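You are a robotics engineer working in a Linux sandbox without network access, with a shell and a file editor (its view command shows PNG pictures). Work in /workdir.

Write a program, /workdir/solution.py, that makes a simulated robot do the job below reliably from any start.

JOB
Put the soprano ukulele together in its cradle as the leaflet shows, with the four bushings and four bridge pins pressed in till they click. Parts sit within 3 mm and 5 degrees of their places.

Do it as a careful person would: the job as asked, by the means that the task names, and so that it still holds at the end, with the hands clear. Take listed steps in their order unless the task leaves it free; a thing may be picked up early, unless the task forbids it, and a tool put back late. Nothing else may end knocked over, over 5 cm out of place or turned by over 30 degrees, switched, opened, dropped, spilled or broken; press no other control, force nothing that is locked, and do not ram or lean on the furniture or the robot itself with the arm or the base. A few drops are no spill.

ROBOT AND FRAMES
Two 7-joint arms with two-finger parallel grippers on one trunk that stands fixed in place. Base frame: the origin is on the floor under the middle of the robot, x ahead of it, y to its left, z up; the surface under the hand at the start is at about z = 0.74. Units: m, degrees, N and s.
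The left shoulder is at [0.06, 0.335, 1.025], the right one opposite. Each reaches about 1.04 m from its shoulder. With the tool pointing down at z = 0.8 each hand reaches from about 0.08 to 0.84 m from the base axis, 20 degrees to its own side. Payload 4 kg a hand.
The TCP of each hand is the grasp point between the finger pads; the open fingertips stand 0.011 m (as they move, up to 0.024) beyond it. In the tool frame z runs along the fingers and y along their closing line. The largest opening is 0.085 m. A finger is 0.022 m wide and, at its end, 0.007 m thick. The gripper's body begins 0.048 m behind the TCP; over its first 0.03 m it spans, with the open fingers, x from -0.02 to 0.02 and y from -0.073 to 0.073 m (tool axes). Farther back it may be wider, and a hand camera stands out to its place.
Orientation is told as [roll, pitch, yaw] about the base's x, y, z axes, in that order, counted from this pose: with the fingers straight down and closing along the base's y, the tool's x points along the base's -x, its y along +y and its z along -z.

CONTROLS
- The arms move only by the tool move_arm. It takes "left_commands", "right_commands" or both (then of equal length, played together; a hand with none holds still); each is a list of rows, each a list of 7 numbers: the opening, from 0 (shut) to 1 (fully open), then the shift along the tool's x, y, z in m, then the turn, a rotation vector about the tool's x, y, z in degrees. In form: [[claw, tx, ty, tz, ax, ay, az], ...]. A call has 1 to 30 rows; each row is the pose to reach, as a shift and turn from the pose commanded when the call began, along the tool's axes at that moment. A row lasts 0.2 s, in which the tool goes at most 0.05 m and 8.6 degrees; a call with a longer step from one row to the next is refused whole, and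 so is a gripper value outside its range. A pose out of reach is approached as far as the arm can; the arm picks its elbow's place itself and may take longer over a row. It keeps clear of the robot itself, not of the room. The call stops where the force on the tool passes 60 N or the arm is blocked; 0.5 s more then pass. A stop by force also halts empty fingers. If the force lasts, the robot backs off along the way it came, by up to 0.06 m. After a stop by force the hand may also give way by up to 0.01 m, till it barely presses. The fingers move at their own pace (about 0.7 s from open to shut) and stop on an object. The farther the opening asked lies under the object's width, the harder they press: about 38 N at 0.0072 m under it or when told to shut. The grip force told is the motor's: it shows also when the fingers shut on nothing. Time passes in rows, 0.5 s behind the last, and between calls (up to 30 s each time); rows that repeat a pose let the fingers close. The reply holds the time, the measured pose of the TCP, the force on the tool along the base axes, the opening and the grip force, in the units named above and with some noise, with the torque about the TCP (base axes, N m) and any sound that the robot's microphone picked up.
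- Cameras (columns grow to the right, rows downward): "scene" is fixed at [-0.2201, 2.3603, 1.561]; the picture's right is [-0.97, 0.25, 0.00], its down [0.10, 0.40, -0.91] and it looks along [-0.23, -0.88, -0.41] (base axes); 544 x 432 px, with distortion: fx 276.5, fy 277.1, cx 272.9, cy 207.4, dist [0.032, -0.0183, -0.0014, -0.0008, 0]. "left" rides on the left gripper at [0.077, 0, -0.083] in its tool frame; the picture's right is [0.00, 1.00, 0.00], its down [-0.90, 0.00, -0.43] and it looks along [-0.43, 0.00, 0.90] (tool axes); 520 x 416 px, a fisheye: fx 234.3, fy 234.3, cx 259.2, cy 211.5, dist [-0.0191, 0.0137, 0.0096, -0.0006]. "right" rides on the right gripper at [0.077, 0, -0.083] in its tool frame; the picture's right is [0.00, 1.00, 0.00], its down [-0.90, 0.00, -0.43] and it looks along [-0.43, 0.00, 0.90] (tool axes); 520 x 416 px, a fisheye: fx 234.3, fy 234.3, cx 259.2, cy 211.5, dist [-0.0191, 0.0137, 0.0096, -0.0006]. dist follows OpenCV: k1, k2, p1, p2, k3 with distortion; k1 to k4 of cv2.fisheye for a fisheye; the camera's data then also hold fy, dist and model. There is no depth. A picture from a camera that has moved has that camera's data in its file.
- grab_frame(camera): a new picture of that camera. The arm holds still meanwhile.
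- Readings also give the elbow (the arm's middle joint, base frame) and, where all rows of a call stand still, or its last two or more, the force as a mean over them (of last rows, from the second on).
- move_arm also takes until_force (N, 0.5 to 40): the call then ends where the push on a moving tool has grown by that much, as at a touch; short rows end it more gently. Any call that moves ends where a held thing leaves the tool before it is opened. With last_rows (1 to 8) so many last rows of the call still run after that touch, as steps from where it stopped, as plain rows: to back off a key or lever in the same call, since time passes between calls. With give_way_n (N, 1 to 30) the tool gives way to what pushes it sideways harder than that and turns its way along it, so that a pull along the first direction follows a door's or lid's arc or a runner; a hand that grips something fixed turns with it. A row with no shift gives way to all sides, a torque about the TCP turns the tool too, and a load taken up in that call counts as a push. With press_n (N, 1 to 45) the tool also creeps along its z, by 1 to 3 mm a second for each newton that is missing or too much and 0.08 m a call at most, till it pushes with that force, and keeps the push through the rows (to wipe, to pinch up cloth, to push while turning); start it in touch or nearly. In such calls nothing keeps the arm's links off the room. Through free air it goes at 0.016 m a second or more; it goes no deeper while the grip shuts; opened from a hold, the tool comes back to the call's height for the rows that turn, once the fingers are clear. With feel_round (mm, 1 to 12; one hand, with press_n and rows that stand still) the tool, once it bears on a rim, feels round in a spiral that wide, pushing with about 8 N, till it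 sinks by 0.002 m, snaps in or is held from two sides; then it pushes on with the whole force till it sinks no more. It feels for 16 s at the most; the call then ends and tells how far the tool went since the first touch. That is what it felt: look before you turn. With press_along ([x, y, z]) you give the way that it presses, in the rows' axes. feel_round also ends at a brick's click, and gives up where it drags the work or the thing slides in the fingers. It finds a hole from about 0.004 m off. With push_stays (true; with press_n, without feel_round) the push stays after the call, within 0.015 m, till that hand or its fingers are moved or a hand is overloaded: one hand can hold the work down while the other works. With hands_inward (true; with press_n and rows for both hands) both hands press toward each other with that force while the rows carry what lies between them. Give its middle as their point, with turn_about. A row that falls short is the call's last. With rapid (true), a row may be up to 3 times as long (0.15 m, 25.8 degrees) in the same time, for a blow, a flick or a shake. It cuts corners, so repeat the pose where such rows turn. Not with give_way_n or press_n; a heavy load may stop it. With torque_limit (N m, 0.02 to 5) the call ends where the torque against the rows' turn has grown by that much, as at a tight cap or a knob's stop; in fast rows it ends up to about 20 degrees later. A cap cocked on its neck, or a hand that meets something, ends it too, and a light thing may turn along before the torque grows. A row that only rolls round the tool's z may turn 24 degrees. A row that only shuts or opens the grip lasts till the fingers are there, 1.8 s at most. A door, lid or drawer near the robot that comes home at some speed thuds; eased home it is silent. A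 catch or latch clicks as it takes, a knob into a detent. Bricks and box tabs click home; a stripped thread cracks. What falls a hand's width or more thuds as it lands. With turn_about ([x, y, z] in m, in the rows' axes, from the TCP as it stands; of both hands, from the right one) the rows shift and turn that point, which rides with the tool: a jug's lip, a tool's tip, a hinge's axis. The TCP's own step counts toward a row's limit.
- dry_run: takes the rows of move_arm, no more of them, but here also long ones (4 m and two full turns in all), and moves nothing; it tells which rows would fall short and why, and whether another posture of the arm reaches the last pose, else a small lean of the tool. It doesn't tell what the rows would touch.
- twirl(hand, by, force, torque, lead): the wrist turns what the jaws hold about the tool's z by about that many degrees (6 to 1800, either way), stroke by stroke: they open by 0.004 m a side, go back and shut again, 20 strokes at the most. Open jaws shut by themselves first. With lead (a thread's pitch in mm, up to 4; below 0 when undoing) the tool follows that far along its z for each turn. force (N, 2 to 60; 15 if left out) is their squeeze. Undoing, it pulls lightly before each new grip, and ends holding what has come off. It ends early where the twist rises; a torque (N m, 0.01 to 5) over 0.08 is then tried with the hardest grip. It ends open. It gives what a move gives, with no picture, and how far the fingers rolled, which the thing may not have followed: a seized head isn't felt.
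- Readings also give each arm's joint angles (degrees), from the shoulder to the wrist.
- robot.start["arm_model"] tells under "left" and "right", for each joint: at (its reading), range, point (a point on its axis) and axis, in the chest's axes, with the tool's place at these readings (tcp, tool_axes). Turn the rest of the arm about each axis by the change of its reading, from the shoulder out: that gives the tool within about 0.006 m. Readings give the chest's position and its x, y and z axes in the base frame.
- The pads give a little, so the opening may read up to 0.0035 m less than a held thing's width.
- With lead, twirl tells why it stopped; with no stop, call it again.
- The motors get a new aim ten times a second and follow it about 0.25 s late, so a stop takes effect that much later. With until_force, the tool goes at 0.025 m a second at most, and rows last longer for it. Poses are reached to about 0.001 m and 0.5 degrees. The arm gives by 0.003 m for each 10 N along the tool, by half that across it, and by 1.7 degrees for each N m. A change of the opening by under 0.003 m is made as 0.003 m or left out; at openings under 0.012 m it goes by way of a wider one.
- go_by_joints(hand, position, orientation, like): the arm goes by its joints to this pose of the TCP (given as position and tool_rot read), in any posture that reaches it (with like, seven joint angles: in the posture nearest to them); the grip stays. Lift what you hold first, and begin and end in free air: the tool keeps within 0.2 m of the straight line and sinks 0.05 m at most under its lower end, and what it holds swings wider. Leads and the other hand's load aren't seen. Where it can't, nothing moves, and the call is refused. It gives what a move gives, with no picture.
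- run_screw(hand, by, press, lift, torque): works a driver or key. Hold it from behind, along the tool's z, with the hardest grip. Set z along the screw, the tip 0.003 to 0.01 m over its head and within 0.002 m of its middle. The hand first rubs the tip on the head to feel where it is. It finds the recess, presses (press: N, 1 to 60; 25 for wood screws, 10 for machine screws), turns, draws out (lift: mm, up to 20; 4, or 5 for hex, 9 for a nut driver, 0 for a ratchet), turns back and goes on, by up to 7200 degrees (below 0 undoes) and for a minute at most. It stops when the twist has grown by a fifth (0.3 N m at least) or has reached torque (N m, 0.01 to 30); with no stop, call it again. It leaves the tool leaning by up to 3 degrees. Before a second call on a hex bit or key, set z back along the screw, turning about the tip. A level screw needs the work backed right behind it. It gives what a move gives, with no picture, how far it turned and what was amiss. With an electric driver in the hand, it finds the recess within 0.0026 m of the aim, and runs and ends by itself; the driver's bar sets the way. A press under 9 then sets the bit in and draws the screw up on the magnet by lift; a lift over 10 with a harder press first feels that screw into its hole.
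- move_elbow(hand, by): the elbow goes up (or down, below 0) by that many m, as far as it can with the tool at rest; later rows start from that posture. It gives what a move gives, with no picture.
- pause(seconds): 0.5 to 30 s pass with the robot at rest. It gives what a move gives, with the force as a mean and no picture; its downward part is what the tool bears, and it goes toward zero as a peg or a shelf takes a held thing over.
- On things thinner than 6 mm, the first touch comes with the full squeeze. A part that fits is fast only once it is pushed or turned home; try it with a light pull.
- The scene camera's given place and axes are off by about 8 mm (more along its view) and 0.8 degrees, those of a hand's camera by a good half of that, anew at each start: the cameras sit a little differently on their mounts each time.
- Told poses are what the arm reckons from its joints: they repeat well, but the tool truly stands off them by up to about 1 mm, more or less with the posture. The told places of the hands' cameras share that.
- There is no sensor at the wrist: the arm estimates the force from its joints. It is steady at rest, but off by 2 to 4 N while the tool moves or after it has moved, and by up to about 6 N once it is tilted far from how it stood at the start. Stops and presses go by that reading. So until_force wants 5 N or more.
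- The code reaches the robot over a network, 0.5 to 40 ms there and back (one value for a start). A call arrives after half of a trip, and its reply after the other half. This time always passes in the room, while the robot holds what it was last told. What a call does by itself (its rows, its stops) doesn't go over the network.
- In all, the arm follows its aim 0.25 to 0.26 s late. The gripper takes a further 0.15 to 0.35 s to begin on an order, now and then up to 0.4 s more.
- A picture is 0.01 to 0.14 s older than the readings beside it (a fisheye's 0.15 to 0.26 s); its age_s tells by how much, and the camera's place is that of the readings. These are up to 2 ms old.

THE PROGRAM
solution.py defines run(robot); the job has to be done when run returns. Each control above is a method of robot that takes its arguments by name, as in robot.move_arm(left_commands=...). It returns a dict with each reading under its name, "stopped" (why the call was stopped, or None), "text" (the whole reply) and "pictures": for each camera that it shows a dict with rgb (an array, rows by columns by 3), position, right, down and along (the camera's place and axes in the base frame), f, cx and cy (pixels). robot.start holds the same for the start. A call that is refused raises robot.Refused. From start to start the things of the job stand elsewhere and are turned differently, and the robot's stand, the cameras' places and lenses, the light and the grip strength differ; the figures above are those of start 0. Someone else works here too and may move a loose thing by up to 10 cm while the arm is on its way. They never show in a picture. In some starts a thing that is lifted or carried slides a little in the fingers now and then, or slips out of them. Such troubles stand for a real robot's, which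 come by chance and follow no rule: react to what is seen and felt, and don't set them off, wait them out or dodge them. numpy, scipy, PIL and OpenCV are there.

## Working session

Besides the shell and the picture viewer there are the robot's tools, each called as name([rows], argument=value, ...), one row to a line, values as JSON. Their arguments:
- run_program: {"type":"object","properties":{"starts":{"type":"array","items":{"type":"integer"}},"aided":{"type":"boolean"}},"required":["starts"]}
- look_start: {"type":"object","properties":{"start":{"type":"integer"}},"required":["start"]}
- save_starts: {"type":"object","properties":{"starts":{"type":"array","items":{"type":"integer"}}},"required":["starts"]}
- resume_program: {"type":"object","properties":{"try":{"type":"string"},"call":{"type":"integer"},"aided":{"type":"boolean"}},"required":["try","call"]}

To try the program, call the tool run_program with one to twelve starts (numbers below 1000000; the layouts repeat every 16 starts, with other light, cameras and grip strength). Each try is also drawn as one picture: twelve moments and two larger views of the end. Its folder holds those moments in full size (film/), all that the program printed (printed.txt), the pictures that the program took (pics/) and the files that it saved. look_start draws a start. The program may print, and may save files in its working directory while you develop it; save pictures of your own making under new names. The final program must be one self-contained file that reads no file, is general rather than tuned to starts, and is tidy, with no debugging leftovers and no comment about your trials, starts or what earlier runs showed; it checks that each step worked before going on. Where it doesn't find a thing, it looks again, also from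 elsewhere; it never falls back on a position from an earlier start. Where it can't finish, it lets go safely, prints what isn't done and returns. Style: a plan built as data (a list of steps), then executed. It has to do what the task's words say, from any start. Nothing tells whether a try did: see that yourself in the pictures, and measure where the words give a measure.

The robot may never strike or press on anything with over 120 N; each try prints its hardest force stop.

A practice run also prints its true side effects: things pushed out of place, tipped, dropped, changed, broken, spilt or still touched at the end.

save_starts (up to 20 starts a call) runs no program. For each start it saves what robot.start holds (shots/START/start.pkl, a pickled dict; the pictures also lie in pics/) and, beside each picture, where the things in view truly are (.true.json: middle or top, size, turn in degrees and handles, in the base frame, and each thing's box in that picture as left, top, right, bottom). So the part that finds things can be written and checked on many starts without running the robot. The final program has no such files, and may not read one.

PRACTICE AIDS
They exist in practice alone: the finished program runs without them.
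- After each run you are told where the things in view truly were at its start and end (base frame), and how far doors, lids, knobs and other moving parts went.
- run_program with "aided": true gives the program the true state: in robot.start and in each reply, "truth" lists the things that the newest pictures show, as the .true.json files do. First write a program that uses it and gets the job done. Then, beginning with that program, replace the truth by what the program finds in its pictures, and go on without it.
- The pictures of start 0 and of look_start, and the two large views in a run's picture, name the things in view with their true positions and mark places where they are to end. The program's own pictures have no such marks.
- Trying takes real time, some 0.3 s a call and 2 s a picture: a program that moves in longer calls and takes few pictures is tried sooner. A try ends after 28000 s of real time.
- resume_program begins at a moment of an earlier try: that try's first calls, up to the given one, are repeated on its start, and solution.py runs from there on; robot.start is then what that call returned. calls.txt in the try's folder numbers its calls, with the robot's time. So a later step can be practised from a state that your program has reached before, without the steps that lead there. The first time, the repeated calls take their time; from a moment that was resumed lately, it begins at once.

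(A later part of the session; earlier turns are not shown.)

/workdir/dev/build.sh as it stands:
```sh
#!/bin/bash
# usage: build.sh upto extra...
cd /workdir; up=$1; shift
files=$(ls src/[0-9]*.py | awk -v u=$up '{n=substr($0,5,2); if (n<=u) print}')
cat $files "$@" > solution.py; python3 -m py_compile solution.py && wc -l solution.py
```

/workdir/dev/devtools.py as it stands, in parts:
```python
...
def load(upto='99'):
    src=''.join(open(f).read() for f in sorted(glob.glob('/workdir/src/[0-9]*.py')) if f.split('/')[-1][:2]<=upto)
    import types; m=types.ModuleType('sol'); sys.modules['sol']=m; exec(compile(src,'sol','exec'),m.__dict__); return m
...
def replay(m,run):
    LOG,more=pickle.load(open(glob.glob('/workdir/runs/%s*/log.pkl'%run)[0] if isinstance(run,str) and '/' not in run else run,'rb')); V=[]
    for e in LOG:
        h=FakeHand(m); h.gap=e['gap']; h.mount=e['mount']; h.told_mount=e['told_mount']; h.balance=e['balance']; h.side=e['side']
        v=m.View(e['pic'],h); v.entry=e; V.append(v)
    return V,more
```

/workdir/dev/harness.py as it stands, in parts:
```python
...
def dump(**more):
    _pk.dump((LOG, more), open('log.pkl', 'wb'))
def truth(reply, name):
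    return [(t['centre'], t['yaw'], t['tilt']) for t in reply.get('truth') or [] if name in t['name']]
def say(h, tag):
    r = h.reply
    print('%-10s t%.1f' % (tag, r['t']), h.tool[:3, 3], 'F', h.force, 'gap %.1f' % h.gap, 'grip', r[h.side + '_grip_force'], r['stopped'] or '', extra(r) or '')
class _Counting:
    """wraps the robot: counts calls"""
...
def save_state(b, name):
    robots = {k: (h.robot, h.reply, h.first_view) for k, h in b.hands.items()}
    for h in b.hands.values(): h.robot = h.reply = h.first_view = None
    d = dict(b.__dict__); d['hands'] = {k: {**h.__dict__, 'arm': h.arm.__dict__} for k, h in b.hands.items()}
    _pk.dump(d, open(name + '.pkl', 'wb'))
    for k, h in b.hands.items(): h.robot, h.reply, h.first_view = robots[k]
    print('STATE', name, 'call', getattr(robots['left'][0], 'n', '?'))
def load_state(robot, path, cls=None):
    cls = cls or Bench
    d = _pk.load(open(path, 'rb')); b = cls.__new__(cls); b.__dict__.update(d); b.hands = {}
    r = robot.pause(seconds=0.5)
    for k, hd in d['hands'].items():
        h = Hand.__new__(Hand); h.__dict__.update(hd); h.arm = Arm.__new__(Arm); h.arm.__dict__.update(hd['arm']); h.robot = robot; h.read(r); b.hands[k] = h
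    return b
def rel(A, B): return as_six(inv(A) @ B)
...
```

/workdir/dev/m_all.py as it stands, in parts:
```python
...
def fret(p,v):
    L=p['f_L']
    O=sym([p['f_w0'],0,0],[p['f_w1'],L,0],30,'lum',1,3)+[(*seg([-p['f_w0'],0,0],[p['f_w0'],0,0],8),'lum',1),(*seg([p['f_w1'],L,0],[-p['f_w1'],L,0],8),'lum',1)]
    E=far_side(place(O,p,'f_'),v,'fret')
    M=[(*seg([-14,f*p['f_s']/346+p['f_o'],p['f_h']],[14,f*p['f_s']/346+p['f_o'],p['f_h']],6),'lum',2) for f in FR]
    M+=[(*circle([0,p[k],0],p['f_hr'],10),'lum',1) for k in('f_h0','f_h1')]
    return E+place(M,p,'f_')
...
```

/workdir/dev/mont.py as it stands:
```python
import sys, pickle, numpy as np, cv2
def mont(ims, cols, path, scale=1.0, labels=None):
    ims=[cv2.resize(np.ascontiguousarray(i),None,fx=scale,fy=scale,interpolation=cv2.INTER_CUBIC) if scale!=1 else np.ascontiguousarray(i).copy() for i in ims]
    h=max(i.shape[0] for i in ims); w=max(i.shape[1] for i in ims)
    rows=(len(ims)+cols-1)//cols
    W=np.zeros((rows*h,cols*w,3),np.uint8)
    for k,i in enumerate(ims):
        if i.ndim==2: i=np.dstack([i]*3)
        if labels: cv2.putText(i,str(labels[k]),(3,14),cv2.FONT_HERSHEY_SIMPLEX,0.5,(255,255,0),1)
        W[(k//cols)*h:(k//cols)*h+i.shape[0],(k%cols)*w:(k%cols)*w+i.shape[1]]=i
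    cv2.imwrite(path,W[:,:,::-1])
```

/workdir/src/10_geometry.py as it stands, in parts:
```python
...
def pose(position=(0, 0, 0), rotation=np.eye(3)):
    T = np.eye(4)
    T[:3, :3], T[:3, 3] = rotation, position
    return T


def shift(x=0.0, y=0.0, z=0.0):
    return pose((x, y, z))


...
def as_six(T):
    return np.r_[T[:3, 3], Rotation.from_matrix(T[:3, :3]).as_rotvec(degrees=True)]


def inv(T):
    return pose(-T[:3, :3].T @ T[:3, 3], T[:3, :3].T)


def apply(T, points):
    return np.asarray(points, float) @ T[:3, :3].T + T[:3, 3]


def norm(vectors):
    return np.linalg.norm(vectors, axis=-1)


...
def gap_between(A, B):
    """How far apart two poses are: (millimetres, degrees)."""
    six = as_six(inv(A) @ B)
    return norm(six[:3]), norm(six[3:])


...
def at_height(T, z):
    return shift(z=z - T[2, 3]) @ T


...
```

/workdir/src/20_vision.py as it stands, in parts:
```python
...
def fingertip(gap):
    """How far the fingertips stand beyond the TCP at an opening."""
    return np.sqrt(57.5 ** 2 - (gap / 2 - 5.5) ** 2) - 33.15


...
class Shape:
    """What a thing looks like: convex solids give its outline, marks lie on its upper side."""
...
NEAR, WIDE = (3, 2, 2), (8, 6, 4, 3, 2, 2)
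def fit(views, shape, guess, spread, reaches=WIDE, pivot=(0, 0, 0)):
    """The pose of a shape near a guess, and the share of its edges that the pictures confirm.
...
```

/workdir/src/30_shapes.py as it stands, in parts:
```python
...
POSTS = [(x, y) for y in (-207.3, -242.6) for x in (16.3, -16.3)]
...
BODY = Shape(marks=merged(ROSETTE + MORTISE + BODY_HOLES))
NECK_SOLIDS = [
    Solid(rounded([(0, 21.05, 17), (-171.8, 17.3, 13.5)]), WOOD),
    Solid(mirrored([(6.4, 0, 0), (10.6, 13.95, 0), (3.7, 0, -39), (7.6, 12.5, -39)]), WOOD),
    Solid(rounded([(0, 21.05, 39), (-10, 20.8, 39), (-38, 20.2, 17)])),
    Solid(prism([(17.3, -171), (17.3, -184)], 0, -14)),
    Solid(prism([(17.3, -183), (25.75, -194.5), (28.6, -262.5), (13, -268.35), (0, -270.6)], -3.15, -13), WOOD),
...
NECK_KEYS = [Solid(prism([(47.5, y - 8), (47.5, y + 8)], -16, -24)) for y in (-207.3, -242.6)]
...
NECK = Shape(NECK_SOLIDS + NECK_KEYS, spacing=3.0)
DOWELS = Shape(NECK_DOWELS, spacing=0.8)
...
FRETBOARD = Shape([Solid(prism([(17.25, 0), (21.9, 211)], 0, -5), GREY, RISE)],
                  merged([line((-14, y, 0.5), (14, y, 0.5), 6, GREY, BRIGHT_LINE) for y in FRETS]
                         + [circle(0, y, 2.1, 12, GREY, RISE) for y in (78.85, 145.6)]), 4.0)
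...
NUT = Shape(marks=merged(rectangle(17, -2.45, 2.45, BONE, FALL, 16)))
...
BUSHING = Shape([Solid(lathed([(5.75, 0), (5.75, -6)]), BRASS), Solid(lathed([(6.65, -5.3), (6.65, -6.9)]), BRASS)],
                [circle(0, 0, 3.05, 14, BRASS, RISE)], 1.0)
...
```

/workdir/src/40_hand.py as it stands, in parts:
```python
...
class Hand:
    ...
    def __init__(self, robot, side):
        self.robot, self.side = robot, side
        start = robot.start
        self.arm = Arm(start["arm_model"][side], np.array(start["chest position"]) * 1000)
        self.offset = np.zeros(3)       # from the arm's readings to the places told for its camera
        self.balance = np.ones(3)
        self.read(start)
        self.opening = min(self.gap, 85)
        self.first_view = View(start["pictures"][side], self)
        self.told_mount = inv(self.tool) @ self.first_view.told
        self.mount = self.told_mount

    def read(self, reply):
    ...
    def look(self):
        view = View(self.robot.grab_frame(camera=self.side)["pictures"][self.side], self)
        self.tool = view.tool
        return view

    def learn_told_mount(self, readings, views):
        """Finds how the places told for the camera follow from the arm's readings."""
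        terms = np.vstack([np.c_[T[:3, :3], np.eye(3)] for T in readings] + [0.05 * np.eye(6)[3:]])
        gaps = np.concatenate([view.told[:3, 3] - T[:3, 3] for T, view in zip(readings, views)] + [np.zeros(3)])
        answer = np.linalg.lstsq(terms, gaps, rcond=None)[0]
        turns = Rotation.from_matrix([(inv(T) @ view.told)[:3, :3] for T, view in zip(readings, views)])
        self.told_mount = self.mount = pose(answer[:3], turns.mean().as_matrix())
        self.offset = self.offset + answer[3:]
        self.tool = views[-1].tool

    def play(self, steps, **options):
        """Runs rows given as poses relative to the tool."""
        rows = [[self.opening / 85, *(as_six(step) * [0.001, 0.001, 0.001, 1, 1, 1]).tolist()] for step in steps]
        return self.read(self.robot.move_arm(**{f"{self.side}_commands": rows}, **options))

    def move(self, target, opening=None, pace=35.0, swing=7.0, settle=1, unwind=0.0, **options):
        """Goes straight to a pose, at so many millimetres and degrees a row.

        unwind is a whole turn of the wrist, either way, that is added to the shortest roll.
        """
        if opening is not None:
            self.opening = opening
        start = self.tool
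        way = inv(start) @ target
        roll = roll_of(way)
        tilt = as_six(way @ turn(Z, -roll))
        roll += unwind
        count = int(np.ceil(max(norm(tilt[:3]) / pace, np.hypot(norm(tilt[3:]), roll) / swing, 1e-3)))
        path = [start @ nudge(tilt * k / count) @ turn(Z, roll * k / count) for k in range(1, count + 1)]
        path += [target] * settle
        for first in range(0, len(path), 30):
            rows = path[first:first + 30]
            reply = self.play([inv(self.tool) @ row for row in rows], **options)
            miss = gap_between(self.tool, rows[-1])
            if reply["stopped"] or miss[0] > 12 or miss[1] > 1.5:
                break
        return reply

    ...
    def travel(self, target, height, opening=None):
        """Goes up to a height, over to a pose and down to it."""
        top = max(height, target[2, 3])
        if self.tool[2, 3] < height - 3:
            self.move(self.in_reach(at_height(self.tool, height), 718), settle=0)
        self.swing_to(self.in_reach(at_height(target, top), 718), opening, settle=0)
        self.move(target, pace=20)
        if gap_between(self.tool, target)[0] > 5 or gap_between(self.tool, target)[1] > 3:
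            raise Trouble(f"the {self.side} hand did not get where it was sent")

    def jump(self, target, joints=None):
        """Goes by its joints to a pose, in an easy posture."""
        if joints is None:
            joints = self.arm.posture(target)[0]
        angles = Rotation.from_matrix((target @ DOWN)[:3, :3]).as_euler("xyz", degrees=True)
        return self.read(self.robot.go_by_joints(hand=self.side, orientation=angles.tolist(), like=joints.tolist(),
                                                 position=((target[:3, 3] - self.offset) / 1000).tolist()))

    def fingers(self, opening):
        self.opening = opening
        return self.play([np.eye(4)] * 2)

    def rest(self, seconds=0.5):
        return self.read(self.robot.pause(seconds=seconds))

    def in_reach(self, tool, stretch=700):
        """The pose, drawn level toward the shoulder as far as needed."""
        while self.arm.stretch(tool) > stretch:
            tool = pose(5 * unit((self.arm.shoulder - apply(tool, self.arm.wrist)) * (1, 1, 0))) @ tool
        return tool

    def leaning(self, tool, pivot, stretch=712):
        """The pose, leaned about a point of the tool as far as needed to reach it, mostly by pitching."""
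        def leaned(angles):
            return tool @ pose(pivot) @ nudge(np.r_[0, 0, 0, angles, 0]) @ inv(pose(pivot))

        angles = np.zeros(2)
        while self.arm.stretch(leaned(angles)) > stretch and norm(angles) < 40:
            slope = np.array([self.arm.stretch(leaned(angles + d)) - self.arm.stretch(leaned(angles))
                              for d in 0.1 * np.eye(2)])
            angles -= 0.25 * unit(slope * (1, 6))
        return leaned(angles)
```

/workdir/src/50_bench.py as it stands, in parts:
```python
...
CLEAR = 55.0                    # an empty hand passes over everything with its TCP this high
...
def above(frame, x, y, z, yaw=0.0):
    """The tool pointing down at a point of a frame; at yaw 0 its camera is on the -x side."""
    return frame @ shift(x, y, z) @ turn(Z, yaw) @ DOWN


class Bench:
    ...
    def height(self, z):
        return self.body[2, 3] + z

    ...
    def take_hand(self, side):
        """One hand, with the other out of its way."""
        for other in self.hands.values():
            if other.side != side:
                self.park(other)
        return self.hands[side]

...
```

```bash
cd /workdir && python3 - <<'EOF'
s=open('src/40_hand.py').read()
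old=s[s.index("    def play(self"):s.index("    def move(self")]
new='''    def play(self, path, **options):
        """Runs rows through some poses, and keeps track of the pose that the arm now aims at."""
        rows = [[self.opening / 85, *(as_six(inv(self.aim) @ T) * [0.001, 0.001, 0.001, 1, 1, 1]).tolist()]
                for T in path]
        reply = self.read(self.robot.move_arm(**{f"{self.side}_commands": rows}, **options))
        off, askew = gap_between(path[-1], self.tool)
        lost = off > 1.2 + 0.35 * max(norm(self.force) - 3, 0) or askew > 1.5
        self.aim = self.tool if lost or reply["stopped"] or "press_n" in options else path[-1]
        return reply

'''
s=s.replace(old,new)
s=s.replace("        start = self.tool\n","        start = self.aim\n").replace("self.play([inv(self.tool) @ row for row in rows], **options)","self.play(rows, **options)")
s=s.replace("self.play([np.eye(4)] * 2)","self.play([self.aim] * 2)")
s=s.replace("        self.opening = min(self.gap, 85)\n","        self.aim, self.opening = self.tool, min(self.gap, 85)\n")
s=s.replace("        self.offset = self.offset + answer[3:]\n","        self.offset, self.aim = self.offset + answer[3:], pose(answer[3:]) @ self.aim\n")
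s=s.replace('''        return self.read(self.robot.go_by_joints(hand=self.side, orientation=angles.tolist(), like=joints.tolist(),
                                                 position=((target[:3, 3] - self.offset) / 1000).tolist()))
''','''        self.read(self.robot.go_by_joints(hand=self.side, orientation=angles.tolist(), like=joints.tolist(),
                                          position=((target[:3, 3] - self.offset) / 1000).tolist()))
        self.aim = self.tool
''')
s=s.replace("self.in_reach(at_height(self.tool, height), 718)","self.in_reach(at_height(self.aim, height), 719)").replace("top), 718)","top), 719)")
s=s.replace("def leaning(self, tool, pivot, stretch=712):","def leaning(self, tool, pivot, stretch=716, pitching=6):").replace("slope * (1, 6)","slope * (1, pitching)")
open('src/40_hand.py','w').write(s)
s=open('dev/harness.py').read()
s=s.replace("h.read(r); b.hands[k] = h","h.read(r); h.aim = hd.get('aim', h.tool); b.hands[k] = h")
open('dev/harness.py','w').write(s)
EOF
cat > dev/e8.py <<'EOF'
def grip_pose(hand, part, point, yaw, width, **lean):
    tip = fingertip(width); x, y, z = point
    upright = above(part, x, y, z + tip, yaw)
    T = hand.leaning(upright, Z * tip, **lean)
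    corners = apply(inv(part) @ T, [(sx * 11, sy * width / 2, tip) for sx in (-1, 1) for sy in (-1, 1)]).reshape(2, 2, 3)
    low = corners[..., 2].min(0).mean()
    print('lean', rel(upright, T)[3:], 'pad lows', corners[..., 2].min(0) + z - low)
    return pose(part[:3, 2] * (z - low)) @ T

def run(robot):
    robot = _Counting(robot); robot.n = 110
    b = load_state(robot, '/workdir/runs/009_start14/neck.pkl'); R, L = b.hands['right'], b.hands['left']
    try:
        L.move(shift(z=100) @ L.tool); L = b.take_hand('left')
        neck = b.body @ shift(0, -73, 0); views = []
        for y in (-20, -110):
            L.travel(L.leaning(above(neck, 0, y, 40, 90), Z * 40), b.height(CLEAR)); L.rest(); views.append(L.look())
        g = fit(views, BODY, b.body, [1, 1, .5, 0, 0, .3]); print('body', rel(b.body, g.pose), g.score)
        f = fit(views, NECK, neck, [1, 1, .5, .2, 0, .3]); print('neck', rel(b.body, f.pose), f.score); neck = f.pose
        f = fit(views, DOWELS, neck, [1, 1, 0, 0, 0, .3], NEAR); print('dowels', rel(b.body, f.pose), f.score)
        part = b.body @ shift(152, -45.7, -40); views = []
        grip = grip_pose(L, part, (0, 110, -4.3), 90, 39.4, pitching=25)
        L.travel(L.in_reach(shift(0, 50, 40) @ grip, 719), b.height(CLEAR), 56); L.rest(); views.append(L.look())
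        L.move(L.in_reach(shift(z=20) @ grip, 719)); L.rest(); views.append(L.look())
        f = fit(views, FRETBOARD, part, [2, 2, 1, .3, .3, 1], pivot=(0, 105, 0)); print('fret', rel(part, f.pose), f.score); part = f.pose
        grip = grip_pose(L, part, (0, 110, -4.3), 90, 39.4, pitching=25)
        L.move(grip, pace=5, until_force=10); say(L, 'at'); L.look(); L.fingers(0); say(L, 'shut'); held = inv(L.tool) @ part
        L.move(shift(z=12) @ L.aim, pace=4); L.rest(); say(L, 'lift')
        f = fit([L.look()], FRETBOARD, L.tool @ held, [2, 2, 2, 2, 4, 2], pivot=(0, 110, -2)); print('held', rel(L.tool @ held, f.pose), f.score, truth(L.reply, 'fret'))
        goal = neck @ shift(0, -171.6, 5)
        L.move(shift(-30, 0, 55) @ L.aim, pace=12)
        L.move(shift(z=22) @ goal @ inv(held), pace=15); L.move(shift(z=9) @ goal @ inv(held), pace=5); L.rest(); say(L, 'hover')
        v = L.look(); f = fit([v], FRETBOARD, L.tool @ held, [2, 2, 1, 2, 2, 2], pivot=(0, 110, -2)); print('held', rel(L.tool @ held, f.pose), f.score, truth(L.reply, 'fret'))
        held = inv(L.tool) @ f.pose
        g = fit([v], NECK, neck, [1, 1, .3, 0, 0, .1], NEAR, pivot=(0, -220, 0)); print('neck', rel(neck, g.pose), g.score)
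        b.held, b.neck = held, neck; save_state(b, 'fh')
        for z in (7, 4, 2, 0, -2):
            L.move(shift(z=z) @ goal @ inv(held), pace=1.5, until_force=8); say(L, 'z%d' % z); print('    ', rel(goal, L.tool @ held))
        L.look(); L.fingers(52); L.move(shift(z=30) @ L.aim); L.rest(); v = L.look()
        f = fit([v], FRETBOARD, goal, [2, 2, 2, 2, 2, 2], pivot=(0, 110, -2)); print('placed', rel(goal, f.pose), f.score, truth(L.reply, 'fret'))
        L.fingers(0)
        L.travel(L.leaning(above(goal, 0, 112, 24.3 + 8, 90), Z * 24), b.height(40)); 
        L.move(shift(z=-20) @ L.aim, pace=2, until_force=20); say(L, 'press'); print(apply(inv(goal) @ L.tool, Z * 24.3))
        L.move(shift(z=40) @ L.aim, 60); L.rest(); v = L.look()
        f = fit([v], FRETBOARD, goal, [2, 2, 2, 2, 2, 2], pivot=(0, 110, -2)); print('placed', rel(goal, f.pose), f.score, truth(L.reply, 'fret'), truth(L.reply, 'neck'))
        save_state(b, 'fret')
    finally:
        dump(body=b.body)
EOF
dev/build.sh 50 dev/harness.py dev/e8.py
```

```text
844 solution.py
```

resume_program(try="009_start14", call=110, aided=true)

```text
start 14: the program ran to its end; ended at 182 s after 50 calls; force stops 0; side effects: none; picture: runs/011_start14/film.png
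truly, at the start (base frame, m): ukulele neck middle [0.778, -0.125, 0.779], turned -90.0 degrees; fretboard middle [0.785, 0.171, 0.765], turned -90.0 degrees; bone nut middle [0.775, -0.315, 0.766], turned -90.0 degrees; bridge middle [0.77, 0.35, 0.765], turned -90.0 degrees; bone saddle middle [0.61, 0.31, 0.766], turned -90.0 degrees; bridge pin middle [0.541, 0.429, 0.743], turned -96.0 degrees; bridge pin middle [0.526, 0.309, 0.743], turned 159.0 degrees; tuner bushing middle [0.58, -0.28, 0.764], turned -90.0 degrees; tuner bushing middle [0.61, -0.325, 0.764], turned -90.0 degrees; tuner bushing middle [0.64, -0.28, 0.764], turned -90.0 degrees; tuner bushing middle [0.67, -0.325, 0.764], turned -90.0 degrees; soprano ukulele body middle [0.633, 0.155, 0.784], turned -90.0 degrees; ukulele workboard middle [0.685, 0.02, 0.767], turned -90.0 degrees
truly, at the end (base frame, m): ukulele neck middle [0.633, -0.09, 0.794], turned -90.0 degrees; fretboard middle [0.633, -0.028, 0.81], turned -90.0 degrees; bone nut middle [0.775, -0.315, 0.766], turned -90.0 degrees; bridge middle [0.77, 0.35, 0.765], turned -90.0 degrees; tuner bushing middle [0.58, -0.28, 0.764], turned -90.0 degrees; tuner bushing middle [0.61, -0.325, 0.764], turned -90.0 degrees; tuner bushing middle [0.64, -0.28, 0.764], turned -90.0 degrees; tuner bushing middle [0.67, -0.325, 0.764], turned -90.0 degrees; ukulele workboard middle [0.685, 0.02, 0.767], turned -90.0 degrees; soprano ukulele body middle [0.633, 0.155, 0.784], turned -90.0 degrees; ukulele leaflet middle [0.958, 0.097, 0.873], turned -91.0 degrees; teal t-shirt middle [0.658, -0.63, 0.772], its own corners (two of the hem, then the upper outer ends) [[0.579, -0.635, 0.741], [0.651, -0.626, 0.741], [0.708, -0.729, 0.741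], [0.603, -0.554, 0.741]], the middle of its top edge [0.742, -0.653, 0.745], 20% lying open; packing board middle [0.575, 0.02, 0.441], turned -90.0 degrees
body [ 0.85  0.09  0.17  0.    0.   -0.05] 0.7638656367392014
neck [  0.57 -72.76   0.37  -0.16   0.    -0.09] 0.7956817597497413
dowels [  0.42 -73.47   0.37  -0.16  -0.    -0.16] 0.8133506871951538
lean [ 3.07 13.39  0.  ] pad lows [-3.25 -5.35]
fret [ 0.81 -0.56  0.65 -0.05 -0.06  0.03] 0.7754994491399624
lean [ 3.06 13.4  -0.  ] pad lows [-3.26 -5.34]
at         t152.0 [785.06 180.84 789.01] F [-0.9  1.8  2.5] gap 56.5 grip 0.1  
shut       t154.0 [784.76 180.04 789.51] F [-1.5  0.9  3.3] gap 40.0 grip 32.6  
lift       t156.3 [784.76 180.24 800.91] F [-1.2  1.3  0.1] gap 40.0 grip 32.5  
held [-0.11  0.14 -0.04  0.08 -0.17 -0.04] 0.8391827394243413 [([0.785, 0.171, 0.777], -90.0, 0)]
hover      t164.6 [633.16 -18.26 843.11] F [-0.8  1.8  2.4] gap 40.0 grip 32.7  
held [-0.09  0.15 -0.12  0.1  -0.25 -0.09] 0.8112723006634519 [([0.633, -0.028, 0.819], -90.0, 0)]
neck [-0.81 -0.73 -0.17  0.    0.    0.03] 0.29189835962813176
STATE fh call 143
z7         t165.8 [632.96 -18.16 840.91] F [-1.3  1.3  1.8] gap 40.0 grip 33.5  
     [ 0.25 -0.01  7.26 -0.38  0.08  0.05]
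z4         t166.9 [633.26 -18.06 838.01] F [-0.2  0.5  1.8] gap 40.0 grip 32.2  
     [ 0.47  0.1   4.36 -0.38  0.17  0.02]
z2         t168.1 [633.06 -18.16 835.81] F [-0.8  0.4  1. ] gap 40.0 grip 32.5  
     [ 0.27  0.01  2.16 -0.38  0.17  0.02]
z0         t169.2 [633.36 -18.16 834.81] F [-0.7  0.6  2.4] gap 40.0 grip 32.7  
     [ 0.65  0.08  0.76 -0.18  0.08  0.05]
z-2        t170.3 [633.46 -18.16 834.31] F [-1.4  0.9  4.8] gap 40.0 grip 33.2  
     [ 0.84  0.05  0.46 -0.28 -0.02  0.07]
placed [ 0.64  0.11 -0.53  0.06 -0.31  0.08] 0.6679395602057278 [([0.633, -0.028, 0.81], -90.0, 0)]
press      t180.3 [634.26 -21.36 837.41] F [-4.4  3.6 17.5] gap 0.0 grip 23.0  
[  0.38 111.42  -0.67]
placed [ 0.67 -0.09 -0.09  0.06 -0.35  0.13] 0.6439129540965296 [([0.633, -0.028, 0.81], -90.0, 0)] [([0.633, -0.09, 0.794], -90.0, 0)]
STATE fret call 160
```

```bash
cd /workdir && cat > dev/t.py <<'EOF'
import sys,time; sys.path.insert(0,'dev')
from devtools import *
m=load('50'); V,more=replay(m,'011')
mont([(255*(v.rgb/255)**0.7).astype(np.uint8) for v in (V[1],V[3],V[5],V[6],V[7],V[-1])],3,'v/a.png',1.0)
EOF
python3 dev/t.py
cat > dev/e9.py <<'EOF'
def grip_pose(hand, part, point, yaw, width, **lean):
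    tip = fingertip(width); x, y, z = point
    upright = above(part, x, y, z + tip, yaw)
    T = hand.leaning(upright, Z * tip, **lean)
    corners = apply(inv(part) @ T, [(sx * 11, sy * width / 2, tip) for sx in (-1, 1) for sy in (-1, 1)]).reshape(2, 2, 3)
    low = corners[..., 2].min(0).mean()
    print('lean', rel(upright, T)[3:], 'pad lows', corners[..., 2].min(0) + z - low)
    return pose(part[:3, 2] * (z - low)) @ T
HEAD = Shape([NECK_SOLIDS[4], NECK_SOLIDS[3]] + NECK_KEYS, spacing=1.5)
def press(b, R, spot, yaw, force, depth=15):
    R.move(above(spot, 0, 0, 24.3 + 8, yaw), 0, settle=4)
    R.move(shift(z=-8 - depth) @ R.aim, pace=1.5, until_force=force); say(R, 'press'); print('    tip', apply(inv(spot) @ R.tool, Z * 24.3))
    R.move(shift(z=30) @ R.aim)
def run(robot):
    robot = _Counting(robot); robot.n = 160
    b = load_state(robot, '/workdir/runs/011_start14/fret.pkl'); R, L = b.hands['right'], b.hands['left']
    try:
        R = b.take_hand('right'); neck = b.neck; views = []
        for x in (70, 0):
            R.travel(above(neck, x, -210, 45, 0), b.height(CLEAR), 85); R.rest(); views.append(R.look())
        f = fit(views, HEAD, neck, [1, 1, .5, 0, 0, .2], pivot=(0, -220, 0)); print('head', rel(neck, f.pose), f.score); neck = f.pose
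        part = b.body @ shift(142, -425.6, -36.3); views = []
        grip = grip_pose(R, part, (0, 0, -4), 0, 5)
        R.travel(R.in_reach(shift(0, 30, 30) @ grip, 719), b.height(CLEAR), 24); R.rest(); views.append(R.look())
        R.move(R.in_reach(shift(z=14) @ grip, 719)); R.rest(); views.append(R.look())
        f = fit(views, NUT, part, [2, 2, .5, 0, 0, 2]); print('nut', rel(part, f.pose), f.score); part = f.pose
        grip = grip_pose(R, part, (0, 0, -4), 0, 5)
        R.move(grip, pace=5, until_force=10); say(R, 'at'); R.look(); R.fingers(0); say(R, 'shut'); held = inv(R.tool) @ part
        R.move(shift(z=12) @ R.aim, pace=4); R.rest(); say(R, 'lift')
        f = fit([R.look()], NUT, R.tool @ held, [2, 1, .5, 1, 2, 1]); print('held', rel(R.tool @ held, f.pose), f.score, truth(R.reply, 'nut'))
        goal = neck @ shift(0, -174.7, 7)
        R.move(shift(-20, 0, 60) @ R.aim, pace=12)
        R.move(shift(z=26) @ goal @ inv(held), pace=15); R.move(shift(z=12) @ goal @ inv(held), pace=5); R.rest(); say(R, 'hover')
        v = R.look(); f = fit([v], NUT, R.tool @ held, [2, 1, .5, 1, 2, 1]); print('held', rel(R.tool @ held, f.pose), f.score, truth(R.reply, 'nut'))
        for z in (8, 5, 3, 2, 0):
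            R.move(shift(z=z) @ goal @ inv(held), pace=1.5, until_force=8); say(R, 'z%d' % z); print('    ', rel(goal, R.tool @ held))
        R.look(); R.fingers(14); R.move(shift(z=20) @ R.aim, 40); R.rest(); v = R.look(); print(truth(R.reply, 'nut'))
        press(b, R, goal, 0, 20); print(truth(R.reply, 'nut'))
        b.neck = neck; save_state(b, 'nut')
        for k, (x, y) in enumerate([(-53, -390.6), (-23, -435.6)]):
            part = b.body @ shift(x, y, -40.1); views = []
            grip = grip_pose(R, part, (0, 0, -4.5), 0, 11)
            R.travel(shift(70, 0, 10) @ grip, b.height(CLEAR), 26); R.rest(); views.append(R.look())
            R.move(shift(z=12) @ grip); R.rest(); views.append(R.look())
            f = fit(views, BUSHING, part, [2, 2, .5, 0, 0, 0]); print('bush', rel(part, f.pose), f.score); part = f.pose
            grip = grip_pose(R, part, (0, 0, -4.5), 0, 11)
            R.move(grip, pace=5, until_force=10); say(R, 'at'); R.look(); R.fingers(0); say(R, 'shut'); held = inv(R.tool) @ part
            R.move(shift(z=15) @ R.aim, pace=4); R.rest(); say(R, 'lift')
            f = fit([R.look()], BUSHING, R.tool @ held, [2, 1, .3, 1, 2, 0]); print('held', rel(R.tool @ held, f.pose), f.score)
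            goal = neck @ shift(*POSTS[k], 3.85)
            R.move(shift(z=65) @ R.aim, pace=12)
            R.move(shift(z=28) @ goal @ inv(held), pace=15); R.move(shift(z=18) @ goal @ inv(held), pace=5); R.rest(); say(R, 'hover')
            v = R.look(); f = fit([v], BUSHING, R.tool @ held, [2, 1, .3, 1, 2, 0]); print('held', rel(R.tool @ held, f.pose), f.score)
            f = fit([v], HEAD, neck, [1, 1, .3, 0, 0, .1], pivot=(0, -220, 0)); print('head', rel(neck, f.pose), f.score)
            for z, F in ((13, 8), (8, 8), (3, 8), (0, 8), (-5, 20), (-8, 30)):
                R.move(shift(z=z) @ goal @ inv(held), pace=1.5, until_force=F); say(R, 'z%d' % z); print('    ', rel(goal, R.tool @ held), [t for t in truth(R.reply, 'bushing') if t[0][2] > .78])
            R.look(); R.fingers(20); R.move(shift(z=25) @ R.aim); R.rest(); v = R.look()
            f = fit([v], BUSHING, goal, [.3, .3, 3, 0, 0, 0]); print('placed', rel(goal, f.pose), f.score)
        save_state(b, 'bush')
    finally:
        dump(body=b.body)
EOF
dev/build.sh 50 dev/harness.py dev/e9.py
```

```text
857 solution.py
```

View /workdir/v/a.png

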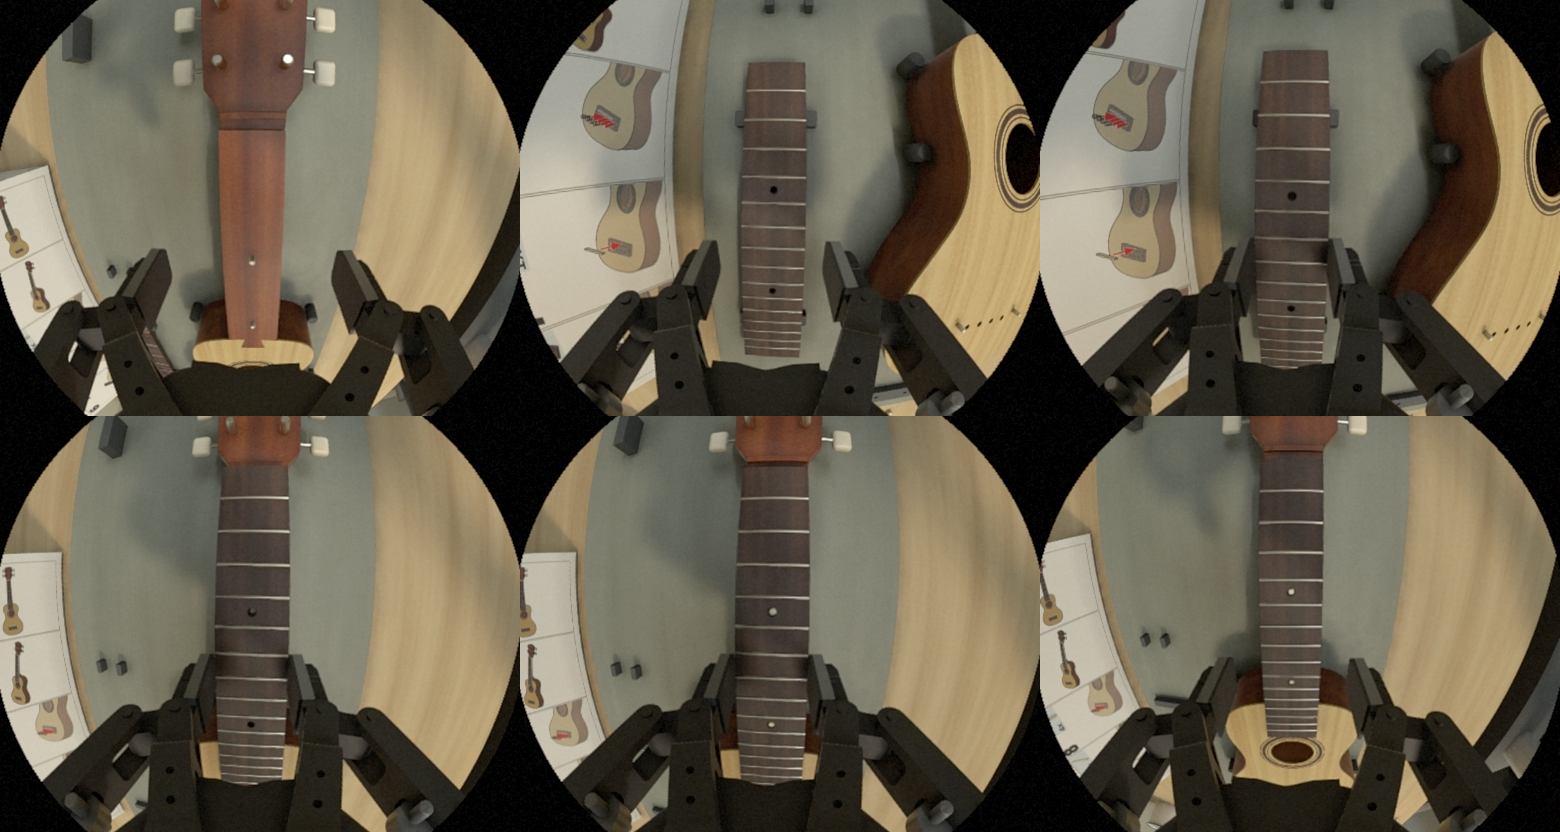

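resume_program(try="011_start14", call=160, aided=true)

```text
start 14: the program ran to its end; ended at 301 s after 104 calls; force stops 0; side effects: none; picture: runs/012_start14/film.png
truly, at the start (base frame, m): ukulele neck middle [0.778, -0.125, 0.779], turned -90.0 degrees; fretboard middle [0.785, 0.171, 0.765], turned -90.0 degrees; bone nut middle [0.775, -0.315, 0.766], turned -90.0 degrees; bridge middle [0.77, 0.35, 0.765], turned -90.0 degrees; bone saddle middle [0.61, 0.31, 0.766], turned -90.0 degrees; bridge pin middle [0.541, 0.429, 0.743], turned -96.0 degrees; bridge pin middle [0.526, 0.309, 0.743], turned 159.0 degrees; tuner bushing middle [0.58, -0.28, 0.764], turned -90.0 degrees; tuner bushing middle [0.61, -0.325, 0.764], turned -90.0 degrees; tuner bushing middle [0.64, -0.28, 0.764], turned -90.0 degrees; tuner bushing middle [0.67, -0.325, 0.764], turned -90.0 degrees; soprano ukulele body middle [0.633, 0.155, 0.784], turned -90.0 degrees; ukulele workboard middle [0.685, 0.02, 0.767], turned -90.0 degrees
truly, at the end (base frame, m): ukulele neck middle [0.633, -0.089, 0.794], turned -90.0 degrees; fretboard middle [0.741, 0.128, 0.755], turned -100.0 degrees; bone nut middle [0.634, -0.136, 0.81], turned -90.0 degrees; bridge middle [0.77, 0.35, 0.765], turned -90.0 degrees; tuner bushing middle [0.649, -0.169, 0.81], turned -89.0 degrees; tuner bushing middle [0.617, -0.169, 0.81], turned -89.0 degrees; tuner bushing middle [0.64, -0.28, 0.764], turned -90.0 degrees; tuner bushing middle [0.67, -0.325, 0.764], turned -90.0 degrees; ukulele workboard middle [0.685, 0.02, 0.767], turned -90.0 degrees; yellow plug middle [0.395, 0.663, 0.747], turned 119.0 degrees; red plug middle [0.365, 0.663, 0.747], turned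 171.0 degrees; yellow plug middle [0.435, 0.663, 0.747], turned 168.0 degrees; soprano ukulele body middle [0.633, 0.156, 0.784], turned -90.0 degrees; yellow lead middle [0.415, 0.768, 0.743]; red lead middle [0.344, 0.768, 0.743]; blue lead middle [0.484, 0.767, 0.743]
0.812], -90.0, 2)]
z0         t260.1 [ 650.32 -168.74  833.35] F [1.7 1.  2.3] gap 12.5 grip 33.5  
     [ 0.32 -0.29  1.34  0.16 -0.    0.09] [([0.649, -0.169, 0.81], -90.0, 1)]
z-5        t261.9 [ 650.22 -168.54  833.05] F [ 0.2 -0.4 10.7] gap 12.5 grip 32.8  
     [ 0.32 -0.09  1.04  0.16 -0.3  -0.01] [([0.649, -0.169, 0.809], -90.0, 1)]
z-8        t264.0 [ 651.02 -168.24  829.85] F [-1.1 -1.7 18.2] gap 12.5 grip 32.5  
     [ 1.16  0.05 -2.16 -0.34 -0.4  -0.11] [([0.649, -0.169, 0.809], -90.0, 1)]
placed [ 0.01 -0.36  1.65  0.    0.    0.  ] 0.2683064217931988
lean [0. 0. 0.] pad lows [-4.5 -4.5]
bush [-0.21 -0.76 -0.12  0.    0.    0.  ] 0.8043164226715002
lean [0. 0. 0.] pad lows [-4.5 -4.5]
at         t276.8 [ 610.42 -324.14  787.45] F [1.9 1.  0.5] gap 26.5 grip 0.0  
shut       t278.3 [ 610.52 -324.44  787.65] F [ 1.9  1.6 -0.4] gap 12.5 grip 32.6  
lift       t280.9 [ 610.42 -324.44  802.35] F [ 1.5  1.4 -2.4] gap 12.5 grip 32.8  
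held [-0.13  0.46 -0.04 -0.02 -0.61  0.  ] 0.5214283257203072
hover      t287.9 [ 616.52 -167.94  849.75] F [ 0.6 -1.1 -0.9] gap 12.5 grip 33.2  
held [-0.01  0.36 -0.    0.03 -0.02 -0.  ] 0.4571901749031127
head [ 0.05 -0.01 -0.11 -0.   -0.   -0.03] 0.9615992381564286
z13        t289.5 [ 616.82 -168.34  844.25] F [0.6 1.5 0.5] gap 12.5 grip 33.2  
     [ 0.51 -0.35 12.79  0.16 -0.    0.09] [([0.648, -0.169, 0.81], -89.0, 0), ([0.616, -0.169, 0.821], -90.0, 0)]
z8         t291.0 [ 615.82 -168.24  839.45] F [ 1.9 -1.6 -0.7] gap 12.5 grip 32.7  
     [-0.49 -0.23  7.99  0.16 -0.    0.09] [([0.648, -0.169, 0.81], -90.0, 0), ([0.616, -0.169, 0.816], -90.0, 0)]
z3         t292.5 [ 616.02 -168.14  834.95] F [ 0.1  2.2 -1.4] gap 12.5 grip 33.0  
     [-0.29 -0.12  3.49  0.16 -0.    0.09] [([0.648, -0.169, 0.81], -90.0, 0), ([0.616, -0.169, 0.812], -90.0, 0)]
z0         t293.9 [ 616.32 -168.04  832.75] F [-0.6  0.1  2.7] gap 12.5 grip 33.0  
     [ 0.04 -0.01  1.29  0.16 -0.1   0.09] [([0.648, -0.169, 0.81], -90.0, 1), ([0.616, -0.169, 0.809], -90.0, 0)]
z-5        t295.6 [ 616.42 -168.04  832.45] F [-3.5 -1.5 12.7] gap 12.5 grip 32.5  
     [ 0.18 -0.01  0.99  0.16 -0.2   0.09] [([0.648, -0.169, 0.81], -89.0, 1), ([0.616, -0.169, 0.809], -90.0, 0)]
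z-8        t297.5 [ 617.22 -168.04  829.05] F [-3.8 -2.6 20.9] gap 12.5 grip 32.8  
     [ 0.98 -0.   -2.41  0.16 -0.2   0.09] [([0.648, -0.169, 0.81], -89.0, 1), ([0.616, -0.169, 0.809], -90.0, 1)]
placed [ 0.05 -0.07  3.62  0.    0.    0.  ] 0.3977139203915297
STATE bush call 264
```

```bash
cd /workdir && head -c 3800 runs/012_start14/printed.txt; cat > dev/t.py <<'EOF'
import sys,time; sys.path.insert(0,'dev')
from devtools import *
m=load('50'); V,more=replay(m,'012')
mont([(255*(v.rgb[130:330,160:360]/255)**0.7).astype(np.uint8) for v in V[2:]],6,'v/a.png',1.4,labels=range(2,99))
EOF
python3 dev/t.py
```

```text
head [-1.15  0.06 -1.23  0.   -0.    0.  ] 0.9748235635853709
lean [-0.01 -1.25  0.  ] pad lows [-4. -4.]
nut [-0.43 -0.9  -0.26  0.    0.   -0.08] 0.7881278758142997
lean [-0.01 -1.25  0.  ] pad lows [-4. -4.]
at         t208.0 [ 774.92 -314.84  792.25] F [-0.5  1.4  2.8] gap 24.0 grip 0.0  
shut       t209.3 [ 774.92 -314.74  792.35] F [-0.4  1.3  2.9] gap 5.3 grip 30.7  
lift       t211.6 [ 774.22 -315.14  803.85] F [ 2.5  0.  -4.4] gap 5.3 grip 30.5  
held [-0.24  0.04  0.01  0.    0.01 -0.07] 0.5623343610961427 [([0.775, -0.315, 0.778], -90.0, 0)]
hover      t219.7 [ 632.52 -135.24  847.95] F [ 0.5  1.3 -0.5] gap 5.3 grip 31.0  
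held [-0.25  0.03  0.01 -0.    0.04  0.04] 0.5625 [([0.633, -0.136, 0.822], -90.0, 0)]
z8         t221.0 [ 632.02 -136.34  843.75] F [ 1.5  1.2 -1.1] gap 5.3 grip 30.4  
     [-0.24 -0.57  8.2   0.16  0.    0.02]
z5         t222.3 [ 631.72 -136.14  840.45] F [1.5 1.8 0.3] gap 5.3 grip 30.7  
     [-0.54 -0.36  4.9   0.16  0.    0.02]
z3         t223.4 [ 632.12 -135.94  839.35] F [3.2 0.9 2.1] gap 5.3 grip 30.5  
     [-0.14 -0.16  3.8   0.16  0.    0.02]
z2         t224.4 [ 632.12 -135.94  839.35] F [3.2 0.8 3.1] gap 5.3 grip 30.5  
     [-0.14 -0.16  3.8   0.16  0.    0.02]
z0         t225.7 [ 632.32 -135.84  839.25] F [ 1.6 -0.1  9. ] gap 5.3 grip 30.8  
     [ 0.1  -0.06  3.7   0.16 -0.1   0.02]
[([0.633, -0.136, 0.81], -90.0, 0)]
press      t234.6 [ 633.72 -135.74  839.65] F [1.1 0.6 1.9] gap 0.0 grip 23.2 stopped in row 14 (right hand): the force on the tool changed by as much as was asked; the commanded pose now lies on the row's line, as far along as the tool got ["stopped in row 14 (right hand): the force on the tool changed by as much as was asked; the commanded pose now lies on the row's line, as far along as the tool got"]
    tip [ 1.2  -0.01  0.47]
[([0.633, -0.136, 0.81], -90.0, 0)]
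STATE nut call 205
lean [0. 0. 0.] pad lows [-4.5 -4.5]
bush [-0.14 -0.61 -0.07  0.    0.    0.  ] 0.7495811789032929
lean [0. 0. 0.] pad lows [-4.5 -4.5]
at         t243.5 [ 581.52 -278.84  788.05] F [-0.4  2.3 -0.8] gap 26.0 grip 0.1  
shut       t245.0 [ 581.62 -279.74  788.25] F [ 0.5  2.2 -1.5] gap 12.5 grip 33.0  
lift       t247.6 [ 580.72 -278.94  803.05] F [ 1.  -0.5 -3. ] gap 12.5 grip 32.6  
held [-0.26 -0.18 -0.07 -0.06 -0.58 -0.  ] 0.481567293753714
hover      t254.2 [ 649.42 -169.24  850.55] F [1.6 0.7 0.1] gap 12.5 grip 32.6  
held [-0.33 -0.17 -0.02 -0.08 -0.6   0.  ] 0.49851418349606696
head [ 0.11 -0.16 -0.05 -0.    0.   -0.02] 0.9559417961920845
z13        t255.8 [ 649.52 -169.14  844.75] F [ 1.5  1.2 -0.2] gap 12.5 grip 33.2  
     [-0.48 -0.72 12.74  0.16 -0.    0.09] [([0.648, -0.17, 0.821], -90.0, 2)]
z8         t257.3 [ 649.62 -168.94  840.05] F [ 3.3  1.2 -0.7] gap 12.5 grip 33.1  
     [-0.38 -0.51  8.04  0.16 -0.    0.09] [([0.648, -0.17, 0.816], -90.0, 2)]
z3         t258.8 [ 649.92 -168.84  835.25] F [0.2 2.2 1. ] gap 12.5 grip 32.7  
     [-0.08 -0.39  3.24  0.16 -0.    0.09] [([0.648, -0.169, 0.812], -90.0, 2)]
z0         t260.1 [ 650.32 -168.74  833.35] F [1.7 1.  2.3] gap 12.5 grip 33.5  
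     [ 0.32 -0.29  1.34  0.16 -0.    0.09] [([0.649, -0.169, 0.81], -90.0, 1)]
z-5        t261.9 [ 650.22 -168.54  833.05] F [ 0.2 -0.4 10.7] gap 12.5 grip 32.8  
     [ 0.32 -0.09  1.04  0.16 -0.3  -0.01] [([0.649, -0.169, 0.809], -90.0, 1)]
z-8        t264.0 [ 651.02 -168.24  829.85] F [-1.1 -1.7 18.2] gap 12.5 grip 32.5  
     [ 1.16  0.05 -2.16 -0.34 -0.4  -0.11] [([0.649, -0.169, 0.809], -90.0, 1)]
placed [ 0.01 -0.36  1.65  0.    0.    0.  ] 0.2683064217931988
lean [0. 0. 0.] pad lows [-4.5 -4.5]
bush [-0.21 -0.76 -0.12  0.    0.    0.  ] 0.8043164226715002
lean [0. 0. 0.] pad lows [-4.5 -4.5]
at         t276.8 [ 610.42 -324.14  787.45] F [1.9 1.  0.5] gap 26.5 grip 0.0  
shut       t27
```

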